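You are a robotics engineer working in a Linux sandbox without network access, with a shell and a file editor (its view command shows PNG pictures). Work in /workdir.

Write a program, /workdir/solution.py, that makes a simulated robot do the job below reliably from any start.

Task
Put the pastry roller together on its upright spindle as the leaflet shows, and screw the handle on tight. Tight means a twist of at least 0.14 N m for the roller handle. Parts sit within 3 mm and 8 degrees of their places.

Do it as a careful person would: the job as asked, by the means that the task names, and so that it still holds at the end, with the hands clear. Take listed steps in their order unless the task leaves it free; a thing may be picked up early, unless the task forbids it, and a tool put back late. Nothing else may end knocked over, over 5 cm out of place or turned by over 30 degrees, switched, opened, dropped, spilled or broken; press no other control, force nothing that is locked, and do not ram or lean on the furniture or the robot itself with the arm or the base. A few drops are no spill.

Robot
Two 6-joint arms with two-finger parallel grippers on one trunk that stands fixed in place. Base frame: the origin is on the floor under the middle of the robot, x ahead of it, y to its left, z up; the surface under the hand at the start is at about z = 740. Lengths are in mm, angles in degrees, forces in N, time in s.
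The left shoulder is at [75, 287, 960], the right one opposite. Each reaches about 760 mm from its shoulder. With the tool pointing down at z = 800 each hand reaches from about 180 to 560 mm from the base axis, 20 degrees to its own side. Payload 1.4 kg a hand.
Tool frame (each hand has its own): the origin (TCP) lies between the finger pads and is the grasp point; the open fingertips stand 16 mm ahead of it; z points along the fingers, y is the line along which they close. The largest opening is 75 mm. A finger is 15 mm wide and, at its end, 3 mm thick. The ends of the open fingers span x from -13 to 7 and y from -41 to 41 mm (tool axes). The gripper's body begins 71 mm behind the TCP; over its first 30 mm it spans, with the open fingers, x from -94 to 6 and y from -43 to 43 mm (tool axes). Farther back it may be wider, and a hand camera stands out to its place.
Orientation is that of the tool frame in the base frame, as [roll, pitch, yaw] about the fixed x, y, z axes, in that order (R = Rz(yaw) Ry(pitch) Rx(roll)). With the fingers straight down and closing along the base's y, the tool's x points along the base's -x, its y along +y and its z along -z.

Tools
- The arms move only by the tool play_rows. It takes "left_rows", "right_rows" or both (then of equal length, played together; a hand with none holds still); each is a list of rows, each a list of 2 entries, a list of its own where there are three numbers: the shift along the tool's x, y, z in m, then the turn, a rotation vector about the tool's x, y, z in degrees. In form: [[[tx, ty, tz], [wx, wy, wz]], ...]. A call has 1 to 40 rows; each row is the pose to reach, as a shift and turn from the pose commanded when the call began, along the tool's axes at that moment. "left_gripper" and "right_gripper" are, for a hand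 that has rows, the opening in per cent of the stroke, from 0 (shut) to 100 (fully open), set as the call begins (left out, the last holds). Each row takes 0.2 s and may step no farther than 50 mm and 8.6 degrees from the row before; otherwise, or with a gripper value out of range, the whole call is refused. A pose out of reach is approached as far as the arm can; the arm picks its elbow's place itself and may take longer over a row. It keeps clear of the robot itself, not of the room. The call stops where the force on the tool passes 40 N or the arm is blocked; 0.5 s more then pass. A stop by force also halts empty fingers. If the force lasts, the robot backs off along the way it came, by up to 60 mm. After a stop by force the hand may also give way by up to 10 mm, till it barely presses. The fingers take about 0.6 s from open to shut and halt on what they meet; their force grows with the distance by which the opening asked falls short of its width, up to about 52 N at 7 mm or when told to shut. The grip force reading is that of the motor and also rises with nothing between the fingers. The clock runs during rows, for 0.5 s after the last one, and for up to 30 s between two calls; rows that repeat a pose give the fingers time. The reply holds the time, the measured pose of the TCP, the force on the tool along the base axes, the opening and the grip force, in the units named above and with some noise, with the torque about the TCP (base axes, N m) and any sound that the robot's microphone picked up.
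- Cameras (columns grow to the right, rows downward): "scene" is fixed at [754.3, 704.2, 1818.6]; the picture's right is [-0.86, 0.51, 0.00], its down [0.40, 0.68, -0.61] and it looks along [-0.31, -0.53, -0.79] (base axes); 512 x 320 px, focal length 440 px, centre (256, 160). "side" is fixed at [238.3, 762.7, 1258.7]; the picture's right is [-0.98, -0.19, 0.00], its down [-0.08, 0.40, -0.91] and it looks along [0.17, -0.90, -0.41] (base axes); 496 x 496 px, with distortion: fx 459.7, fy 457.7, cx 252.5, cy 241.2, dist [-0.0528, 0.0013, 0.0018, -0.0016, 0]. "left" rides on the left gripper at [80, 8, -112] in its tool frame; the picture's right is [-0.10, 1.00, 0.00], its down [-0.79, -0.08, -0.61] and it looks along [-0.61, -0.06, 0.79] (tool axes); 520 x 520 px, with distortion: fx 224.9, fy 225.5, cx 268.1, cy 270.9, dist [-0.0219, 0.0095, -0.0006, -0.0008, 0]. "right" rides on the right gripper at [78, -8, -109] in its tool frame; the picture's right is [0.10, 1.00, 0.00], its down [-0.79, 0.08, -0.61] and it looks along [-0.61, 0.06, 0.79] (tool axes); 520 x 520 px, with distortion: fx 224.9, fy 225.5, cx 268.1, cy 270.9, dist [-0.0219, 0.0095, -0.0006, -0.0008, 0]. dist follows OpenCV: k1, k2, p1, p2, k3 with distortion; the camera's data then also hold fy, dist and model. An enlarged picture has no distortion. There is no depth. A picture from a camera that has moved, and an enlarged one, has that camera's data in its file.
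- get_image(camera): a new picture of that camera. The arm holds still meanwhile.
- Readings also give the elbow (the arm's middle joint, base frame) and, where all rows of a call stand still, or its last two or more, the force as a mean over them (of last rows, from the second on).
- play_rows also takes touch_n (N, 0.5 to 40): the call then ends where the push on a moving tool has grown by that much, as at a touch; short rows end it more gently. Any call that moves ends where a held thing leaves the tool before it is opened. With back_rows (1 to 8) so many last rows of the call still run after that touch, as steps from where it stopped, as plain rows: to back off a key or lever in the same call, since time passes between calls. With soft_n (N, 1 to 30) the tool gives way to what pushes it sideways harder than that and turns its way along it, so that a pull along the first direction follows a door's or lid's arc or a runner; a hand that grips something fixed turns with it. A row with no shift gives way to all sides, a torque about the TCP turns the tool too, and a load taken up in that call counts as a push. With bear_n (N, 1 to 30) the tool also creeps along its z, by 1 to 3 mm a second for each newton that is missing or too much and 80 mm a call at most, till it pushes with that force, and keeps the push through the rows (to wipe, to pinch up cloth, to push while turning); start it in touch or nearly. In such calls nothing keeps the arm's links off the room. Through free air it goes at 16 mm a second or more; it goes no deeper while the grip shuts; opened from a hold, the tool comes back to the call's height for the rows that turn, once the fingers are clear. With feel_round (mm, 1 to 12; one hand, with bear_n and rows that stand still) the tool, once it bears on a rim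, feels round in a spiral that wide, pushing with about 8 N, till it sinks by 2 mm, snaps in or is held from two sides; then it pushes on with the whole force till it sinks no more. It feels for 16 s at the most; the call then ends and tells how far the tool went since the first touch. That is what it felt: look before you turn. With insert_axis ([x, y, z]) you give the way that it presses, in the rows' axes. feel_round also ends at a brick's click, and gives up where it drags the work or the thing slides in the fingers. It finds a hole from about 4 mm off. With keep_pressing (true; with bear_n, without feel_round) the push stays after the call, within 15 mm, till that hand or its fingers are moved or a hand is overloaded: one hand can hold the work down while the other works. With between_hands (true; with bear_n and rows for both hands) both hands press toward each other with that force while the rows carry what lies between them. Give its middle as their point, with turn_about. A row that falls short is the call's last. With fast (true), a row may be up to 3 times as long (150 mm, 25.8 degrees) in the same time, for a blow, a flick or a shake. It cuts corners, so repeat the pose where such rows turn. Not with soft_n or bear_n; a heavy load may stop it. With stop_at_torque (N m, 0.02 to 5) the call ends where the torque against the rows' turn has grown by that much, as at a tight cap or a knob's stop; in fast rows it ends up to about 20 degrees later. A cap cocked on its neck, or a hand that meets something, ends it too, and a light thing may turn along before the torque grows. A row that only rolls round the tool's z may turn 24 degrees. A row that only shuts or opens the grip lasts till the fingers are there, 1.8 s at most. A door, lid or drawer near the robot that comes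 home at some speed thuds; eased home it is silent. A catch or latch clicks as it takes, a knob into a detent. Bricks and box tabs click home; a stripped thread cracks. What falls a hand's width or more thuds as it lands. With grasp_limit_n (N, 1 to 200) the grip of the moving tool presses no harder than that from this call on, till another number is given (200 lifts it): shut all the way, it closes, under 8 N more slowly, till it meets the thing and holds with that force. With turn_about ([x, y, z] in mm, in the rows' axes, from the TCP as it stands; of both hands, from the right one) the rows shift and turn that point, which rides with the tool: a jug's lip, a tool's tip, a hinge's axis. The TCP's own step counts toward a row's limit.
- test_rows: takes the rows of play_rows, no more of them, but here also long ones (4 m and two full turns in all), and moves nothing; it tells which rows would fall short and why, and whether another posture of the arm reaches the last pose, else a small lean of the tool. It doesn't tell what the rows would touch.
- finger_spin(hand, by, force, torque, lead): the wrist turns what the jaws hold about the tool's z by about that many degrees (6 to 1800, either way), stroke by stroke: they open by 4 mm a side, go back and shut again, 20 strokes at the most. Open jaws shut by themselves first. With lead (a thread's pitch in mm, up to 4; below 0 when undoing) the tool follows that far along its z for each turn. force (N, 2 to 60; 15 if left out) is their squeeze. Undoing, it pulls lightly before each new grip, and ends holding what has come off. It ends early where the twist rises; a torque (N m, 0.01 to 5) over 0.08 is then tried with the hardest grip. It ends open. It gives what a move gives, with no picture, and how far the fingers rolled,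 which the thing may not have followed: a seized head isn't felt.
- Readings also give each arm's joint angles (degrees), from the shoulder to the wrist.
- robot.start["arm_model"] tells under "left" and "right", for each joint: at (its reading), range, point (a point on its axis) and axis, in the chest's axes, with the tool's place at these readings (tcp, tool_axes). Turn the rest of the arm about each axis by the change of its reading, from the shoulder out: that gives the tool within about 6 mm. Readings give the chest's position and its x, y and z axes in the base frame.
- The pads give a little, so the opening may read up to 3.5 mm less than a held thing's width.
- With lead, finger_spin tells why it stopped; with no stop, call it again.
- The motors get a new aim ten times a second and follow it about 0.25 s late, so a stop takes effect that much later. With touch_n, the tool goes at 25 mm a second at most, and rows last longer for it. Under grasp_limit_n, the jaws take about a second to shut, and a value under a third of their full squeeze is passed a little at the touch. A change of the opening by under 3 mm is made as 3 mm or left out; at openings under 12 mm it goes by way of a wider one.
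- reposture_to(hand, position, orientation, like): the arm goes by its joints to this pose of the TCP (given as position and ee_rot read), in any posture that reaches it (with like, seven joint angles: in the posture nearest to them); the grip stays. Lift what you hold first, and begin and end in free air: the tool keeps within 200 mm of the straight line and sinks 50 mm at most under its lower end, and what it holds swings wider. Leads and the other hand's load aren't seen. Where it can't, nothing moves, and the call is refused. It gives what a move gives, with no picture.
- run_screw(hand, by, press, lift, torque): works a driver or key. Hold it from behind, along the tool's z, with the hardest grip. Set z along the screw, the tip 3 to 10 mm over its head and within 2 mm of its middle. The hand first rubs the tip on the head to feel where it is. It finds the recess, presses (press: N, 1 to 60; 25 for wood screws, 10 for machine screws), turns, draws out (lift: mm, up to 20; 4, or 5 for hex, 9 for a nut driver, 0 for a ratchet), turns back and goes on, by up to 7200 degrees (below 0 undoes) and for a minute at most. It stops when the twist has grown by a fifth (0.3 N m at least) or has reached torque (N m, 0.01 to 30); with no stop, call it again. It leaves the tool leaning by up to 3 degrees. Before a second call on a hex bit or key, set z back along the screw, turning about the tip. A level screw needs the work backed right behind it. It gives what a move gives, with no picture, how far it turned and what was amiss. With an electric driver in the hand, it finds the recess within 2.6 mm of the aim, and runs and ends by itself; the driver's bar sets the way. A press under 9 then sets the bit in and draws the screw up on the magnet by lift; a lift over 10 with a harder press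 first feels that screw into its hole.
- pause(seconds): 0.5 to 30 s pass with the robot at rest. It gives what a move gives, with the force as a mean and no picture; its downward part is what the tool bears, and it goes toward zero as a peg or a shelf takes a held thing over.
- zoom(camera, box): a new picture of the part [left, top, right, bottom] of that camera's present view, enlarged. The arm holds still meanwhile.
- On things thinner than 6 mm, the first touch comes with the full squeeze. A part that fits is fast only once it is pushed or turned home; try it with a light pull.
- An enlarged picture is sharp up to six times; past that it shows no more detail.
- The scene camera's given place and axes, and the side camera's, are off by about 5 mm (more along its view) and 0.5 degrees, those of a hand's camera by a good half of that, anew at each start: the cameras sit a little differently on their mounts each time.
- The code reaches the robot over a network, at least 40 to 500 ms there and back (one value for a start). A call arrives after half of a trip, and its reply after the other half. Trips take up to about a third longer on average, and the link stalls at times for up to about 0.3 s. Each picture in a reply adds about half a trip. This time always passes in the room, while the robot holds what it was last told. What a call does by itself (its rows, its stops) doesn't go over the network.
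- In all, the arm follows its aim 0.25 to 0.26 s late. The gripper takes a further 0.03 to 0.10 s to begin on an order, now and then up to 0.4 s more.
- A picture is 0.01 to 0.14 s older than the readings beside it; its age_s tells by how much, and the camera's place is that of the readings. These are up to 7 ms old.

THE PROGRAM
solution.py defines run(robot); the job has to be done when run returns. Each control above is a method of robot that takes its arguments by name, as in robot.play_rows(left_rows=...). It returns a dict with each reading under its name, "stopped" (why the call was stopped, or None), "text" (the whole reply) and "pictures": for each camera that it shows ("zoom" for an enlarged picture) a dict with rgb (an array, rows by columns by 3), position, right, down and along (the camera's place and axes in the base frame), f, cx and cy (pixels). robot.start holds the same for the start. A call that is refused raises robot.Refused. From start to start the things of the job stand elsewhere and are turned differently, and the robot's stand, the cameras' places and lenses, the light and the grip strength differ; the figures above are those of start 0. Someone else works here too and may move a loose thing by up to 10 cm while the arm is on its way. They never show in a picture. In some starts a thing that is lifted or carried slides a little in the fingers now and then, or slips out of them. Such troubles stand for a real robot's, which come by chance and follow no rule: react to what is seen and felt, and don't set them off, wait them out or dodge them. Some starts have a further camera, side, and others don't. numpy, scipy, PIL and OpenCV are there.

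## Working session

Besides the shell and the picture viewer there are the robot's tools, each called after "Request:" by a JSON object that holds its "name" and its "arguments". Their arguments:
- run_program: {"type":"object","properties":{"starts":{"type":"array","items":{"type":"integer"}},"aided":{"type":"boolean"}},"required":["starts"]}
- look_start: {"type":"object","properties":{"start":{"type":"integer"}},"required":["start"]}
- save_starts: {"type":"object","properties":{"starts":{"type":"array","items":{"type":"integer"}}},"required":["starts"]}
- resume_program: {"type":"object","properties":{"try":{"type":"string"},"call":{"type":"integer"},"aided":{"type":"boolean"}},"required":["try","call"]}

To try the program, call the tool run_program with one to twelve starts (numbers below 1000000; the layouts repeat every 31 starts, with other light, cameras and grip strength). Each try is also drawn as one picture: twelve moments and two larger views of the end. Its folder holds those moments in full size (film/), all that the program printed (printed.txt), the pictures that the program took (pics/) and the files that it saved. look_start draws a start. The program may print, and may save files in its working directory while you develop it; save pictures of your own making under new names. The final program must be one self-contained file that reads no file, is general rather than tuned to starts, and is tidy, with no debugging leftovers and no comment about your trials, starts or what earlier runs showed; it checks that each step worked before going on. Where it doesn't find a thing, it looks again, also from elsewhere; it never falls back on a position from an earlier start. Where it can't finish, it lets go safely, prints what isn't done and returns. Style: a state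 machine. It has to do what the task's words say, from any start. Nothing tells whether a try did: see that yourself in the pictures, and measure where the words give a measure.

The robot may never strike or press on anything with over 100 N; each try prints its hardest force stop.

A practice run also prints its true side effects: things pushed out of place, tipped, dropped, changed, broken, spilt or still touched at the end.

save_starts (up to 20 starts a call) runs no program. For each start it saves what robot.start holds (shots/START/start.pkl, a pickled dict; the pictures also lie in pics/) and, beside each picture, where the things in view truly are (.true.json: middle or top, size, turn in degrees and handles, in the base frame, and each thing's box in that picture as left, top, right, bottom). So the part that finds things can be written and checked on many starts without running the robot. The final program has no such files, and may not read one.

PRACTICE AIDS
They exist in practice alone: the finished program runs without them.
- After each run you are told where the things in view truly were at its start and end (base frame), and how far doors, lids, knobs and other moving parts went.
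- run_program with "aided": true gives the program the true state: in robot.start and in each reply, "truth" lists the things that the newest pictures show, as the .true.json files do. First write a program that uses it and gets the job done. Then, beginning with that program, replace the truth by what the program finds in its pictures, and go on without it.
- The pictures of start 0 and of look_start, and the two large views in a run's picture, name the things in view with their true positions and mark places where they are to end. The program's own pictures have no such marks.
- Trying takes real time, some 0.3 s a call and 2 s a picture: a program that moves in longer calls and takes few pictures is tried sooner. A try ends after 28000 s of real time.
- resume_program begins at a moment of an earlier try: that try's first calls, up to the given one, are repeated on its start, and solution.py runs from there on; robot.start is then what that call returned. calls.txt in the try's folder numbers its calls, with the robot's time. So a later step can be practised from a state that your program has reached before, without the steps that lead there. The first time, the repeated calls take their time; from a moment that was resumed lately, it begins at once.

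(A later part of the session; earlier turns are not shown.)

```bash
        aside = flat_distance(points, self.plate.point)
        gaps += [np.hypot(np.maximum(aside - radius, 0), np.maximum(points[:, 2] - z, 0)) - 4
                 for radius, z in ((26.0 if self.stack else 21.0, self.top), (SHAFT_RADIUS, TIP))]
        return (np.min(gaps, axis=0) - balls[:, 3]).min()

    def update(self, view, near):
        """Take over from a close view where the things round a point now lie."""
        seen = [thing for thing in take_stock([view], self.plate)[1]
                if flat_distance(thing.point, near) < 170]
        apart = np.array([[min(flat_distance(a.point, b.point), 130) if a.kind is b.kind else 130
                           for b in self.things] for a in seen]).reshape(len(seen), len(self.things))
        known = {i: self.things[j] for i, j in zip(*linear_sum_assignment(apart)) if apart[i, j] < 130}
        for i, thing in known.items():
            thing.point, thing.axis = seen[i].point, seen[i].axis
        return list(known.values())


def joint_path(stops, step=3.0):
    path = []
    for a, b in zip(stops, stops[1:]):
        count = int(np.ceil(np.max(abs(b - a) * [1, 1, 1, 0.7, 0.6, 0.5]) / step + 1e-6))
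        path += [a + (b - a) * (k + 1) / count for k in range(count)]
    return path


def raised(arm, q, z):
    """The posture with the hand brought up to a height, drawn in as far as that needs."""
    point, axes = arm.pose_at(q)
    inward = -level_direction(arm.bearing(point))
    for drawn in range(0, 240, 30):
        higher = arm.joints_for((point + drawn * inward + max(z - point[2], 0) * UP, axes))
        if higher is not None:
            return higher
    return q


def tucked(q, roll=0.0):
    """The posture with the hand held high and near the shoulder, swung as in q."""
    return np.array([q[0], -22.0, 100.0, 72.0, 90.0, roll * q[5]])


def route(arm, goal, clearance):
    """A joint path to a posture that keeps clear of everything, slower where room is scarce."""
    start = arm.q
    needed = min(22.0, clearance(start) - 3, clearance(goal) - 3)
    ups, downs = ([raised(arm, q, z) for z in (TABLE + 130, TIP + 70)] for q in (start, goal))
    detours = [[], ups[:1], downs[:1], [ups[0], downs[0]], downs[1:], ups[1:], [ups[0], downs[1]],
               [ups[1], downs[0]], [ups[1], downs[1]]]
    detours += [[up, tucked(start, 1), tucked(goal, 1), down] for up in ups for down in downs]
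    for detour in detours:
        stops = [start] + detour + [goal]
        path, gaps = joint_path(stops, 1.5), []
        for q in path:
            gaps.append(clearance(q))
            if gaps[-1] < needed:
                break
        else:
            cost = np.r_[0, np.cumsum(1.5 / np.clip(np.array(gaps) / 16, 0.8, 3.0))]
            rows = np.linspace(0, cost[-1], int(np.ceil(cost[-1])) + 1)[1:]
            return list(np.array([np.interp(rows, cost, joint)
                                  for joint in np.array([start] + path).T]).T)
    raise Setback(f"the {arm.name} arm finds no clear way")


EOF
cat > src/f_plan.py <<'EOF'
# ---------------------------------------------------------------------------- planning grasps

HOVER = 50.0  # how high the fingertips stand over a thing before they go down to it


@dataclass
class Hold:
    """A thing in the fingers: its middle, its axis and its upward side as it lay, in tool axes."""
    kind: Kind
    point: np.ndarray
    axis: np.ndarray
    lay: np.ndarray

    @classmethod
    def of(cls, thing, pose):
        point, axes = pose
        return cls(thing.kind, (thing.point - point) @ axes, thing.axis @ axes, UP @ axes)

    @property
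    def up(self):
        """The side that points up on the spindle; a handle's steel end goes down."""
        return -self.axis if self.kind is HANDLE else self.axis

    @property
    def balls(self):
        if self.kind is HANDLE:
            return np.c_[self.point + np.outer(np.linspace(-26, 26, 5), self.axis), np.full(5, 16)]
        return np.c_[self.point + self.kind.radius * np.array(
            [np.cross(self.axis, way) for way in np.r_[np.eye(3), -np.eye(3)]]), np.full(6, 5)]

    def thing(self, pose):
        return Thing(self.kind, pose[0] + pose[1] @ self.point, pose[1] @ self.axis)

    def foot(self, pose):
        """The middle of the face that meets the spindle first."""
        return pose[0] + pose[1] @ (self.point - self.up * self.kind.height / 2)

    def pose(self, middle, yaw, up):
        """The pose of a hand heading toward yaw that holds the thing there with a side up."""
        axes = hand_axes(yaw, np.degrees(np.arctan2(-up[0], -up[2])))
        axes = turn_between(axes @ up, UP) @ axes
        return middle - axes @ self.point, axes

    def standing(self, foot, yaw):
        return self.pose(foot + self.kind.height / 2 * UP, yaw, self.up)


@dataclass
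class Grasp:
    """A way to take a thing; yaw is the hand's heading at the spindle, if it can go straight there."""
    arm: Arm
    thing: Thing
    axes: np.ndarray
    gap: float
    yaw: float = None

    def pose(self, above=0.0):
        """The tool's pose with its lowest corner so high above the table."""
        corners = np.array(list(product((7, -5), (-self.gap / 2, self.gap / 2), (16,)))) @ self.axes.T
        z = TABLE + above - corners[:, 2].min()
        if self.thing.kind is HANDLE:
            middle = self.thing.point - 6 * self.thing.axis
            ahead = (z - above - middle[2]) / -self.axes[2, 2]
            return middle - ahead * self.axes[:, 2] + above * UP, self.axes
        lean = np.degrees(np.arctan2(-self.axes[2, 0], -self.axes[2, 2]))
        ahead = unit(np.cross(self.axes[:, 1], UP)) * (5.5 - 0.11 * max(lean, 0))
        return np.r_[(self.thing.point - ahead - self.axes @ FINGERTIP)[:2], z], self.axes


def grasps_of(arm, thing):
    """Ways to set the fingers round a thing, each with what it costs in awkwardness."""
    width = 2 * thing.kind.radius
    bearing = arm.bearing(thing.point)
    for spare in (24, 13):
        gap, cost = min(width + spare, 75.0), (24 - spare) * 0.8
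        if thing.kind is HANDLE:
            for end, lean, roll, askew in product((1, -1), range(-25, 56, 5), (0, 15, -15, 28, -28),
                                                  (0, 20, -20)):
                axes = turn(roll * thing.axis) @ hand_axes(heading(-end * thing.axis) + askew, lean)
                yield (cost + 0.5 * abs(lean + 12) + 2 * abs(roll) + 3 * abs(askew),
                       Grasp(arm, thing, axes, min(gap + abs(askew) / 2, 75.0)))
        else:
            for lean, swing in product(range(-10, 56, 5), (0, 15, -15, 30, -30, 45, -45, 60, -60, 80, -80)):
                yield (cost + 0.5 * abs(lean - 25) + 0.12 * abs(swing),
                       Grasp(arm, thing, hand_axes(bearing + swing, lean), gap))


def room_for(bench, grasp):
    """The least gap to other things on the way down to a grasp; None if it is out of reach."""
    arm, gaps = grasp.arm, []
    for above in (-4.0, 20.0, HOVER):
        q = arm.joints_for(grasp.pose(above), 5.0)
        if q is None:
            return None
        balls = arm_balls(arm, q, grasp.gap)
        outward = (arm.side * balls[:, 1] + balls[:, 3]).max()
        if (off_platform(arm, balls) < 3 or (balls[:, 2] - balls[:, 3] < TABLE + 8)[balls[:, 3] > 5].any()
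                or outward > max(375, arm.side * grasp.thing.point[1] + 130)):
            return None
        gaps.append(bench.room(balls, grasp.thing))
    return min(gaps)


def yaw_at_spindle(bench, arm, hold):
    """A heading with which an arm can put what it holds on the spindle; None if there is none."""
    bearing = arm.bearing(bench.plate.point)
    if hold.kind is HANDLE:
        tries = [(swing, [(swing, TIP + 45), (swing, SHOULDER - 8), (-swing, SHOULDER - 8)])
                 for swing in (65, 60, 55, 50, 45)]
    else:
        tries = [(swing, [(swing, TIP + 45), (swing, TIP - 90)]) for swing in (0, 15, -15)]
    for swing, places in tries:
        if all(arm.joints_for(hold.standing(bench.on_spindle(z), bearing + turned), 6.0) is not None
               for turned, z in places):
            return bearing + swing
    return None


def plan_grasp(bench, arms, things):
    """The best way to take one of some things; one that leads straight to the spindle if possible."""
    options = [(cost + 0.04 * abs(flat_distance(thing.point, arm_root(arm.side)) - 400), grasp)
               for arm in arms for thing in things for cost, grasp in grasps_of(arm, thing)]
    best, least, yaws = None, np.inf, {}
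    for cost, grasp in sorted(options, key=lambda option: option[0]):
        if cost >= least:
            break
        room = room_for(bench, grasp)
        if room is None or room < 1.0:
            continue
        hold = Hold.of(grasp.thing, grasp.pose())
        key = grasp.arm.name, *np.round(hold.up, 2)
        if key not in yaws:
            yaws[key] = yaw_at_spindle(bench, grasp.arm, hold) if abs(hold.up[1]) < 0.1 else None
        grasp.yaw = yaws[key]
        cost += 3 * max(12 - room, 0) + (60 if grasp.yaw is None else 0)
        if cost < least:
            best, least = grasp, cost
    return best


def plan_spot(bench, arm, hold):
    """A pose in which to lay a held thing down where it is easier to take."""
    height = 13.0 if hold.kind is HANDLE else hold.kind.height / 2
    spots = bench.grid[::5, ::5].reshape(-1, 3) + height * UP
    room = np.min([bench.charted(bench.clutter, spots), distance_to(bench.plate, spots) - 25]
                  + [distance_to(thing, spots) for thing in bench.things], axis=0)
    room -= 38 if hold.kind is HANDLE else hold.kind.radius
    costs = (abs(flat_distance(spots, arm_root(arm.side)) - 390) + 2 * np.maximum(330 - spots[:, 0], 0)
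             + 3 * np.maximum(45 - room, 0) + np.maximum(arm.side * spots[:, 1] - 230, 0)
             + 0.15 * flat_distance(spots, arm.pose[0]) + 1000 * (room < 12))
    options = []
    for k, swing in product(np.argsort(costs)[:150], range(-150, 151, 30)):
        bearing = arm.bearing(spots[k])
        pose = hold.pose(spots[k], bearing + swing, hold.lay)
        amiss = wrap(heading(pose[1] @ -hold.axis) - bearing) if hold.kind is HANDLE else swing
        options.append((costs[k] + abs(amiss), pose))
    for cost, pose in sorted(options, key=lambda option: option[0]):
        gap = min(2 * hold.kind.radius + 20, 75.0)
        if cost < 1000 and (room_for(bench, Grasp(arm, hold.thing(pose), pose[1], gap)) or 0) > 8:
            return pose
    raise Setback(f"there is no free spot for the {hold.kind.name}")


EOF
cat > src/g_job.py <<'EOF'
# ---------------------------------------------------------------------------- the state machine

# Where the left hand looks from (the right one mirrors it): place, heading and lean.
OUTLOOKS = (((300, 160, 1025), -10, 5), ((450, 230, 1025), -45, 16), ((470, 70, 1025), -10, 24),
            ((350, 90, 1025), -85, 18), ((260, 230, 900), -25, 8))
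PARKED = np.array([-4.0, -12.0, 100.0, 76.0, 90.0, 0.0])
SETBACKS_ALLOWED = 14


class Job:
    """Each state is a method that does one step, checks it and returns the next state."""

    def __init__(self, robot):
        self.robot, self.bench = robot, Bench()
        self.arms = [Arm(robot, "left"), Arm(robot, "right")]
        self.arm, self.grasp, self.hold = self.arms[0], None, None
        self.setbacks = 0

    def run(self):
        state = self.calibrate
        while state:
            try:
                state = state()
            except (Setback, self.robot.Refused) as setback:
                print(f"Setback: {setback}")
                self.setbacks += 1
                state = self.recover if self.setbacks <= SETBACKS_ALLOWED else self.give_up

    # ------------------------------------------------------------------------ shared moves

    @property
    def wanted(self):
        return (LEAFLET + (HANDLE,))[len(self.bench.stack)]

    def travel(self, goal):
        """Bring the working arm through free air to a posture or a pose."""
        arm = self.arm
        if isinstance(goal, tuple):
            goal = arm.path([goal])[0]
        idle = self.arms[arm is self.arms[0]]
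        other = arm_balls(idle, idle.q, idle.gap)
        other = other[other[:, 3] > 10]
        load = self.hold.balls if self.hold else np.zeros((0, 4))

        def clearance(q):
            balls = arm_balls(arm, q, arm.gap, load)
            big = balls[balls[:, 3] > 3]
            apart = np.linalg.norm(big[:, None, :3] - other[:, :3], axis=-1) - big[:, 3:] - other[:, 3]
            return min(self.bench.room(balls), (balls[:, 2] - balls[:, 3]).min() - TABLE - 18,
                       off_platform(arm, balls) * 4 + 12, apart.min() - 20)

        if not arm.aim_known and clearance(arm.q) > 15:
            arm.reset_aim(arm.q)
        arm.move(route(arm, goal, clearance))

    def use(self, arm):
        if arm is not self.arm:
            self.travel(PARKED)
            self.arm = arm

    def settle(self, pose, within=1.0):
        """Come down on a pose from above, again and again till the joints stop close to it."""
        arm = self.arm
        for _ in range(5):
            high = pose[0] + 22 * UP, pose[1]
            aside = arm.path([high])[0] + [1.3, 0, 0, 0, 2, -2]
            arm.move(joint_path([arm.q, aside], 2.0) + joint_path([aside, arm.path([high])[0]], 0.5)
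                     + arm.line(pose, 4.0, high))
            if flat_distance(arm.pose[0], pose[0]) < within:
                return

    def check_grip(self):
        kind = self.hold.kind
        if not 2 * kind.radius - 7 < self.arm.gap < 2 * kind.radius + 2:
            self.hold = None
            raise Setback(f"the fingers stand {self.arm.gap} mm apart and hold no {kind.name}")

    # ------------------------------------------------------------------------ looking round

    def calibrate(self):
        """Look at the table from several places, to learn the arms' errors and find the parts."""
        for arm in self.arms:
            arm.reset_aim(PARKED)
            arm.grip(75)
        views = [View(self.robot.get_image(camera="scene")["pictures"]["scene"])]
        for arm in self.arms:
            fits = []
            for point, yaw, lean in OUTLOOKS:
                pose = np.array(point) * [1.0, arm.side, 1.0], hand_axes(yaw * arm.side, lean)
                arm.move(joint_path([arm.q, arm.path([pose])[0]]))
                views.append(arm.look())
                if max(fits, default=(0,))[0] < 0.75:
                    tips = arm.pose[0] + (FINGERTIP + [[0, 38, 0], [0, -38, 0]]) @ arm.pose[1].T
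                    shift, strength = fit_fingers(arm.zoom(tips, 16), arm.pose, arm.gap)
                    fits.append((strength, *(-shift @ arm.pose[1])))
            arm.mount = np.array(max(fits)[1:])
            arm.wood = np.median([view.wood for view in views if view.arm is arm], axis=0)
            arm.move(joint_path([arm.q, PARKED]))
        calibrate(self.arms, views)
        self.bench.plate, self.bench.things = take_stock(views)
        if self.bench.plate is None:
            raise Setback("the spindle's plate was not found")
        self.bench.chart(views)
        return self.choose

    # ------------------------------------------------------------------------ fetching a part

    def choose(self):
        things = [thing for thing in self.bench.things if thing.kind is self.wanted]
        if not things:
            raise Setback(f"no {self.wanted.name} was found")
        self.grasp = plan_grasp(self.bench, self.arms, things)
        if self.grasp is None:
            raise Setback(f"no way was found to take the {self.wanted.name}")
        self.use(self.grasp.arm)
        return self.approach

    def approach(self):
        """Go over the thing and see just where it and its neighbours lie."""
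        arm, grasp, thing = self.arm, self.grasp, self.grasp.thing
        arm.grip(grasp.gap)
        self.travel(grasp.pose(HOVER))
        expected = thing.point
        if thing not in self.bench.update(arm.look(), expected):
            raise Setback(f"the {thing.kind.name} is not where it was seen")
        if flat_distance(thing.point, expected) > 25:
            return self.choose
        if thing.kind is not HANDLE:
            self.measure(thing, 10)
        room = room_for(self.bench, grasp)
        return self.choose if room is None or room < 0 else self.take

    def measure(self, ring, reach):
        """Fit a ring on the table in a close look, which also tells the table's height."""
        view = self.arm.zoom([ring.point], min(ring.kind.radius, 19) + reach + 3)
        point, _, strength = fit_ring(view, ring.kind, ring.point, UP, reach)
        if strength < 0.45:
            raise Setback(f"the {ring.kind.name} does not show in a close look")
        self.arm.shift = self.arm.shift + (ring.point - point) * UP
        ring.point = np.r_[point[:2], ring.point[2]]

    def take(self):
        """Go down round the thing till the fingertips touch the table, shut them and lift it."""
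        arm, grasp, thing = self.arm, self.grasp, self.grasp.thing
        for _ in range(4):
            self.settle(grasp.pose(thing.kind.radius * 0 + 30), 2.0)
            arm.follow(arm.line(grasp.pose(-2.0), 3.0), touch_n=14)
            if thing.kind is not HANDLE:
                self.measure(thing, 6)
            miss = (arm.pose[0] - grasp.pose()[0])
            if abs(miss @ unit(np.cross(grasp.axes[:, 1], UP))) < 2.5 and miss[2] < 4:
                break
        else:
            raise Setback(f"the fingers did not come down round the {thing.kind.name}")
        hold = Hold.of(thing, arm.pose)
        hold.point[1] = 0
        arm.grip(0)
        self.bench.things.remove(thing)
        self.hold = hold
        self.check_grip()
        arm.shift_by(HOVER * UP, 6.0)
        self.check_grip()
        return self.lay_aside if grasp.yaw is None else self.align

    def lay_aside(self):
        """Lay the held thing where it can be taken in a way that suits the spindle."""
        arm, hold = self.arm, self.hold
        point, axes = plan_spot(self.bench, arm, hold)
        self.travel((point + HOVER * UP, axes))
        self.check_grip()
        arm.follow(arm.line((point + 12 * UP, axes), 6.0))
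        arm.follow(arm.line((point - 3 * UP, axes), 2.0), touch_n=12)
        thing, self.hold = hold.thing(arm.pose), None
        self.bench.things.append(Thing(thing.kind, np.r_[thing.point[:2], point[2] + (axes @ hold.point)[2]],
                                       unit(thing.axis * [1, 1, 0]) if thing.kind is HANDLE else UP))
        arm.grip(2 * thing.kind.radius + 20)
        arm.shift_by(HOVER * UP, 6.0)
        return self.choose

    # ------------------------------------------------------------------------ threading a ring

    def sight(self, reach):
        """Fit the held ring and the spindle's tip in one close look."""
        arm, hold = self.arm, self.hold
        ring = hold.thing(arm.pose)
        view = arm.zoom([ring.point + 4 * UP, arm.tip - 28 * UP], 12 + reach)
        point, axis, strength = fit_ring(view, hold.kind, ring.point, ring.axis, 6)
        if strength < 0.45:
            raise Setback(f"the {hold.kind.name} does not show in the fingers")
        tip, _, strength = fit_tip(view, arm.tip, reach)
        if strength < 0.45:
            raise Setback("the spindle's tip does not show")
        seen = Hold.of(Thing(hold.kind, point, axis), arm.pose)
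        return seen, tip

    def align(self):
        """Bring the held part right over the spindle's tip."""
        arm, hold, yaw = self.arm, self.hold, self.grasp.yaw
        reach = 16 if arm.tip is None else 9
        if arm.tip is None:
            arm.tip = self.bench.on_spindle(TIP)
        self.travel(hold.standing(arm.tip + 32 * UP, yaw))
        self.check_grip()
        for k in range(2):
            seen, arm.tip = self.sight(reach)
            hold.point, hold.axis, reach = seen.point, seen.axis, 4
            self.settle(hold.standing(arm.tip + (17, 8)[k] * UP, yaw), (2.5, 1.0)[k])
        return self.thread

    def thread(self):
        """Lower the ring over the tip and down the shaft."""
        arm, hold, yaw = self.arm, self.hold, self.grasp.yaw
        for ahead in (0, 2.5, -2.5, 5, -5):
            aim = arm.tip + ahead * level_direction(yaw)
            if ahead:
                self.settle(hold.standing(aim + 8 * UP, yaw))
            arm.follow(arm.line(hold.standing(aim - 7 * UP, yaw), 1.5), touch_n=18)
            self.check_grip()
            if hold.foot(arm.pose)[2] < arm.tip[2] - 4:
                break
        else:
            raise Setback(f"the {hold.kind.name} did not go over the spindle's tip")
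        foot = hold.foot(arm.pose)
        low = arm.tip[2] - min(TIP - self.bench.top - 4, 76)
        arm.follow(arm.line(hold.standing(np.r_[foot[:2], low], yaw), 3.0), touch_n=20)
        return self.release

    def release(self):
        arm, kind = self.arm, self.hold.kind
        self.hold = None
        arm.grip(2 * kind.radius + 20)
        back = arm.pose[0] - 58 * level_direction(self.grasp.yaw)
        arm.move(arm.line((back + 8 * UP, arm.pose[1]), 8.0))
        return self.inspect

    def inspect(self):
        """See that the ring rests on the stack."""
        arm, kind = self.arm, self.wanted
        seat = arm.tip + (self.bench.top + kind.height / 2 - TIP) * UP
        point, _, strength = fit_ring(arm.zoom([seat], 34), kind, seat, UP, 8)
        if strength < 0.4 or abs(point[2] - seat[2]) > 5:
            raise Setback(f"the {kind.name} does not show on the stack")
        self.bench.stack.append(kind)
        return self.choose if self.wanted is not HANDLE else self.give_up

    def recover(self):
        return self.give_up

    def give_up(self):
        return None


def run(robot):
    Job(robot).run()
EOF
cat > spy.py <<'EOF'


# ======== development harness (not part of the solution) ========
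import pickle, time, traceback, builtins
np.set_printoptions(precision=1,suppress=True,linewidth=220)
LOG=open('log.txt','w'); KEEP=[]; JOB=[None]
def log(*a): builtins.print(*a,file=LOG,flush=True)
def print(*a): log('PRINT',*a); builtins.print(*a)
class Spy:
    def __init__(s,r): s.r=r; s.start=r.start; s.truth=[]; s.Refused=r.Refused; s.n=0; s.t=0
    def __getattr__(s,n):
        def f(**k):
            s.n+=1; o=getattr(s.r,n)(**k); s.t=o.get('time_s',s.t)
            if n in('get_image','zoom'): s.truth=o.get('truth',[])
            if o.get('stopped'): log('    STOP',s.n,o['stopped'][:150])
            for l in o.get('text','').split('\n'):
                if ': ' not in l[:45] or any(w in l for w in('sound','heard','reach')):
                    if n=='play_rows' and l and not l.startswith('stopped'): log('    TEXT',s.n,l[:200])
            return o
        return f
def tr(name,near):
    c=[np.array(t['centre'],float) for t in JOB[0].robot.truth if t['name']==name]
    return min(c,key=lambda p:np.linalg.norm(p-near)) if c else np.full(3,np.nan)
STATE=['']
def keep(v,**k):
    a=v.arm; j=JOB[0]
    KEEP.append(dict(tag=STATE[0],call=j.robot.n,jpg=cv2.imencode('.png',v.rgb)[1],focal=v.focal,centre=v.centre,dist=v.dist,given=v.given,origin=v.origin,axes=v.axes,wood=v.wood,name=a and a.name,pose=a and a.pose,read=a and a.read,gap=a and a.gap,truth=j.robot.truth,kind=j.wanted.name,**k))
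_init=View.__init__
def _vinit(s,*a,**k): _init(s,*a,**k); keep(s)
View.__init__=_vinit
def _wrapfit(name):
    f=globals()[name]
    def g(view,*a,**k):
        r=f(view,*a,**k); KEEP[-1].setdefault('fits',[]).append((name,[x.name if isinstance(x,Kind) else x for x in a],r))
        if name!='fit_fingers':
            guess=a[1] if isinstance(a[0],Kind) else a[0]
            F=facing(view,r[0],UP)[1]*[-1,-1,1]; log(f'    {name} #{len(KEEP)-1} moved',(r[0]-guess)@F,'axis',r[1]@F*57.3,'s',round(float(r[2]),2))
        else: log('    fingers',r)
        return r
    globals()[name]=g
for _n in [n for n in('fit_ring','fit_tip','fit_fingers','fit_handle') if n in globals()]: _wrapfit(_n)
def _wrapstate(name):
    f=getattr(Job,name)
    def g(s,*a,**k):
        STATE[0]=name; log(f'{name} call {s.robot.n} t {s.robot.t:.0f}',*((s.wanted.name,) if name=='choose' else ()))
        pickle.dump((s.robot.n,name,{k:v for k,v in snapshot(s).items()}),SNAP); SNAP.flush()
        r=f(s,*a,**k); a_=s.arm
        if name=='calibrate': log('  ',[(x.offsets,x.shift,x.mount) for x in s.arms],s.bench.plate.point,sorted(t.kind.name[:2] for t in s.bench.things)); cv2.imwrite('clutter.png',np.clip(np.minimum(s.bench.clutter*6+60,s.bench.backdrop*6),0,255).astype('u1')[::-1,::-1])
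        if name=='choose' and s.grasp: g_=s.grasp; log('  ',g_.arm.name,g_.thing.point,'yaw',round(heading(np.cross(g_.axes[:,1],UP))),'lean',round(np.degrees(np.arctan2(-g_.axes[2,0],-g_.axes[2,2]))),'roll',round(g_.axes[2,1]*57),'gap',g_.gap,'syaw',g_.yaw and round(g_.yaw))
        if name=='take': log('   hold',s.hold.point,'gap',a_.gap)
        return r
    g.__name__=name; setattr(Job,name,g)
SNAP=open('snap.pkl','wb')
def snapshot(j):
    ids={}
    def pack(o):
        if isinstance(o,Kind): return ('K',o.name)
        if isinstance(o,View): return ('V',{k:pack(v) for k,v in o.__dict__.items() if k not in('rgb','tint')})
        if isinstance(o,(Arm,Thing,Grasp,Hold,Bench)):
            if id(o) in ids: return ('R',ids[id(o)])
            ids[id(o)]=len(ids); return ('O',ids[id(o)],type(o).__name__,{k:pack(v) for k,v in o.__dict__.items() if k not in('robot','reply','grid','bare')})
        if isinstance(o,list): return ('L',[pack(x) for x in o])
        return ('P',o.astype('f2') if isinstance(o,np.ndarray) and o.size>9999 else o)
    return {k:pack(v) for k,v in j.__dict__.items() if k!='robot'}
def restore(j,snap):
    objs={}; kinds={k.name:k for k in(CRIMPER,SPIKED,LONG,SHORT,COLLAR,HANDLE,PLATE)}
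    def un(p):
        if p[0]=='K': return kinds[p[1]]
        if p[0]=='R': return objs[p[1]]
        if p[0]=='L': return [un(x) for x in p[1]]
        if p[0]=='P': return p[1].astype(float) if isinstance(p[1],np.ndarray) and p[1].dtype=='f2' else p[1]
        if p[0]=='V': o=View.__new__(View); o.__dict__.update({k:un(v) for k,v in p[1].items()}); return o
        c=globals()[p[2]]; o=Bench() if c is Bench else Arm(j.robot,'left') if c is Arm and 'left_position' in j.robot.start else c.__new__(c); objs[p[1]]=o
        if c is Arm: o.robot=j.robot
        o.__dict__.update({k:un(v) for k,v in p[3].items()})
        if c is Bench: o.bare=o.clutter>0
        return o
    j.__dict__.update({k:un(v) for k,v in snap.items()})
import inspect as _i
for _n,_f in list(Job.__dict__.items()):
    if _i.isfunction(_f) and _n not in('__init__','run','check_grip') and len(_i.signature(_f).parameters)==1: _wrapstate(_n)
_sight=Job.sight
def _s(s,*a):
    seen,tip=r=_sight(s,*a); c=seen.thing(s.arm.pose).point; F=np.array([level_direction(s.grasp.yaw),level_direction(s.grasp.yaw+90),UP]).T
    e=((c-tip)-(tr(seen.kind.name,c)-tr('roller spindle',tip)-105*UP))@F
    if np.isfinite(e[0]): log('    ERR',seen.kind.name[:6],s.arm.name,e)
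    return r
Job.sight=_s
_settle=Job.settle
def _se(s,pose,*a,**k):
    n=s.robot.n; r=_settle(s,pose,*a,**k); log('    settle',s.robot.n-n,s.arm.pose[0]-pose[0]); return r
Job.settle=_se
RESUME=None
def run(robot):
    t0=time.time()
    try:
        if RESUME:
            j=Job.__new__(Job); j.robot=Spy(robot); JOB[0]=j; f=open(f'/workdir/runs/{RESUME[0]}/snap.pkl','rb')
            while True:
                n,name,snap=pickle.load(f)
                if n==RESUME[1] and name==RESUME[2]: break
            base=Job.__new__(Job)
            if 'left_position' in robot.start: Job.__init__(j,j.robot)
            restore(j,snap); j.robot.n=n
            first=getattr(j,RESUME[3] if len(RESUME)>3 else name); j.calibrate=first
        else: j=Job(Spy(robot)); JOB[0]=j
        j.run()
    except Exception: log(traceback.format_exc()); raise
    finally: log('END',round(time.time()-t0),'s real',len(KEEP),'pics'); pickle.dump(KEEP,open('keep.pkl','wb'))
EOF
sed -i "s/^def kept(run): return \(.*\)$/def kept(run):\n    K=\1\n    for k in K:\n        if 'jpg' in k: k['rgb']=cv2.imdecode(k['jpg'],1)\n    return K/" kp.py
./build.sh spy.py
cat > t14.py <<'EOF'
from common import *
from sol import *
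import types,time
np.set_printoptions(precision=0,suppress=True,linewidth=200)
KN={k.name:k for k in (CRIMPER,SPIKED,LONG,SHORT,COLLAR,HANDLE)}
class R:
    Refused=KeyError
for s in range(31):
    T=truth(s); sp=[t for t in T if 'spindle' in t['name']]
    if not sp: continue
    rob=R(); rob.start=load(s); j=Job(rob); b=j.bench
    b.plate=Thing(PLATE,np.r_[sp[0]['centre'][:2],744.],level_direction(sp[0]['yaw']))
    b.things=[Thing(KN[t['name']],np.array(t['centre'],float),level_direction(t['yaw']+180) if 'handle' in t['name'] else UP) for t in T if t['name'] in KN]
    L=(b.grid-b.plate.point)@turn([0,0,sp[0]['yaw']+90]); b.bare=(L[...,0]>-240)&((L[...,0]<225)|(abs(L[...,1])>260))&(L[...,1]>-520)&~((L[...,1]>325)&(L[...,0]<100)&(L[...,0]>-180))
    b.chart([]); out=[]; t0=time.time(); rows=0
    for a in j.arms:
        a.q=PARKED.copy(); a.aim_known=True
        def mv(path,a=a,**k):
            global rows; rows+=len(path); a.q=path[-1]
        a.move=mv
    try:
      for kind in LEAFLET+(HANDLE,):
        th=[t for t in b.things if t.kind is kind]
        if not th: out.append('?'); b.stack.append(kind); continue
        for k in range(4):
            g=plan_grasp(b,j.arms,th)
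            if g is None: out.append('NONE'+str(th[0].point)); break
            j.use(g.arm); a=g.arm; a.gap=g.gap; j.travel(g.pose(HOVER)); room=room_for(b,g); j.hold=h=Hold.of(g.thing,g.pose()); b.things.remove(g.thing); a.gap=2*kind.radius
            out.append(f"{a.name[0]}{np.degrees(np.arctan2(-g.axes[2,0],-g.axes[2,2])):.0f}"+('' if room>8 else f'({room:.0f})')+('*' if g.yaw is None else ''))
            if g.yaw is not None:
                j.travel(h.standing(b.on_spindle(TIP+32),g.yaw)); j.hold=None; a.gap=g.gap
                p=h.standing(b.on_spindle(max(b.top+4,TIP-76)),g.yaw); a.q=a.joints_for((p[0]-58*level_direction(g.yaw)+8*UP,p[1])); break
            p=plan_spot(b,a,h); j.travel((p[0]+HOVER*UP,p[1])); j.hold=None; th=[h.thing(p)]; b.things+=th
        b.stack.append(kind)
    except Setback as e: out.append(str(e))
    print(s,*out,'rows',rows,f'{time.time()-t0:.0f}s')
EOF
python t14.py
```

```text
0 l25 l25 r25 r25 l25 r35 r25 r25 l25 r25 r-15 rows 725 3s
1 r25 r25 l30 r25 r25 r25 l30 the left arm finds no clear way rows 401 2s
2 r25 r25 r25 r25 l30 r15(5) r25 l30 r25 r25 r-10 rows 667 3s
5 l35 l45 l35 r35 r35 r40 l35 NONE[689. -28. 749.] r35 l35 r-5 rows 632 4s
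6 r25 r25 r25 r25 r25 l35 r30 r30 r25 l35 r35* r-10 rows 775 3s
7 l25 r35 l25 l25 l25 r35 l30 r35 l25 r35 r-10 rows 665 2s
8 r25 r25 r25 r25 r25 r40 r25(3) r25 r25 r25 r-10 rows 676 3s
9 l35 l35 r40 r40 r40 NONE[690.  18. 745.] l40 l35 l35 r40 r-5 rows 577 3s
10 r25 r25 r25 r25 l35 l35 l35 r25 r25 r25 r5 rows 684 3s
11 r25 r25 r25 r25 l30 l30 l30 l30 r35 r25 r0* r-10 rows 730 3s
12 l25 r30 l25 r30 l25 r30 l25 l25 l45 the left arm finds no clear way rows 535 3s
15 l25 r25 r25 r25 r25 l25 r25 r25 r25 r25 r-10 rows 722 3s
16 r25 r25 r25 r25 r25 r25 r25 r25 r25 the right arm finds no clear way rows 454 2s
17 l25 r15(7) r25 r25 r15 l40 l25 r-10* r25 r25 r25 r-10 rows 767 4s
18 l35 r40 l35 r40 r40 r40 l45 r40 l35 l35 l-15* l-10 rows 790 4s
19 r25 r25 r25 r25 r25 r25 r0* r25 r25 l35 r25 l-10 rows 769 3s
20 l35 r45 l35 r45 l35 r45 l35 r45 r45 l35 l45* l-10 rows 799 6s
21 r30 r30 r30 r30 r30 r35 r30 NONE[671. -48. 749.] r30 r30(6) r25* r-10 rows 673 4s
22 l25 r35 l25 l25 l25 l25 l25 r35 r35 r35 r-5 rows 615 3s
23 r25 r25 l25 r25 l25 r25 l25 l25 l25 l25 r-10 rows 687 2s
24 l25 r35 l25 l30 l25 l20(2) r35 r35 l20 the left arm finds no clear way rows 612 3s
26 l25 r25 l25 r25 l25 r25 l25 l25 r40 l25 r-10 rows 714 2s
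27 l35 l35 l35 r35 l35 r35 l35 l35 r35 l35 r-10 rows 711 4s
28 r30 r30 r30 r30 r40 r40 NONE[650. -58. 746.] r30 r35 r30 r5 rows 579 4s
29 r45 r25 l25 r25 l25 l25 r25 r25 l-10* l25 l-10* l25 r-10 rows 883 4s
30 r25 r25 r25 r25 l35 r25 r25 r25 l35 r25 r-5 rows 680 2s
```

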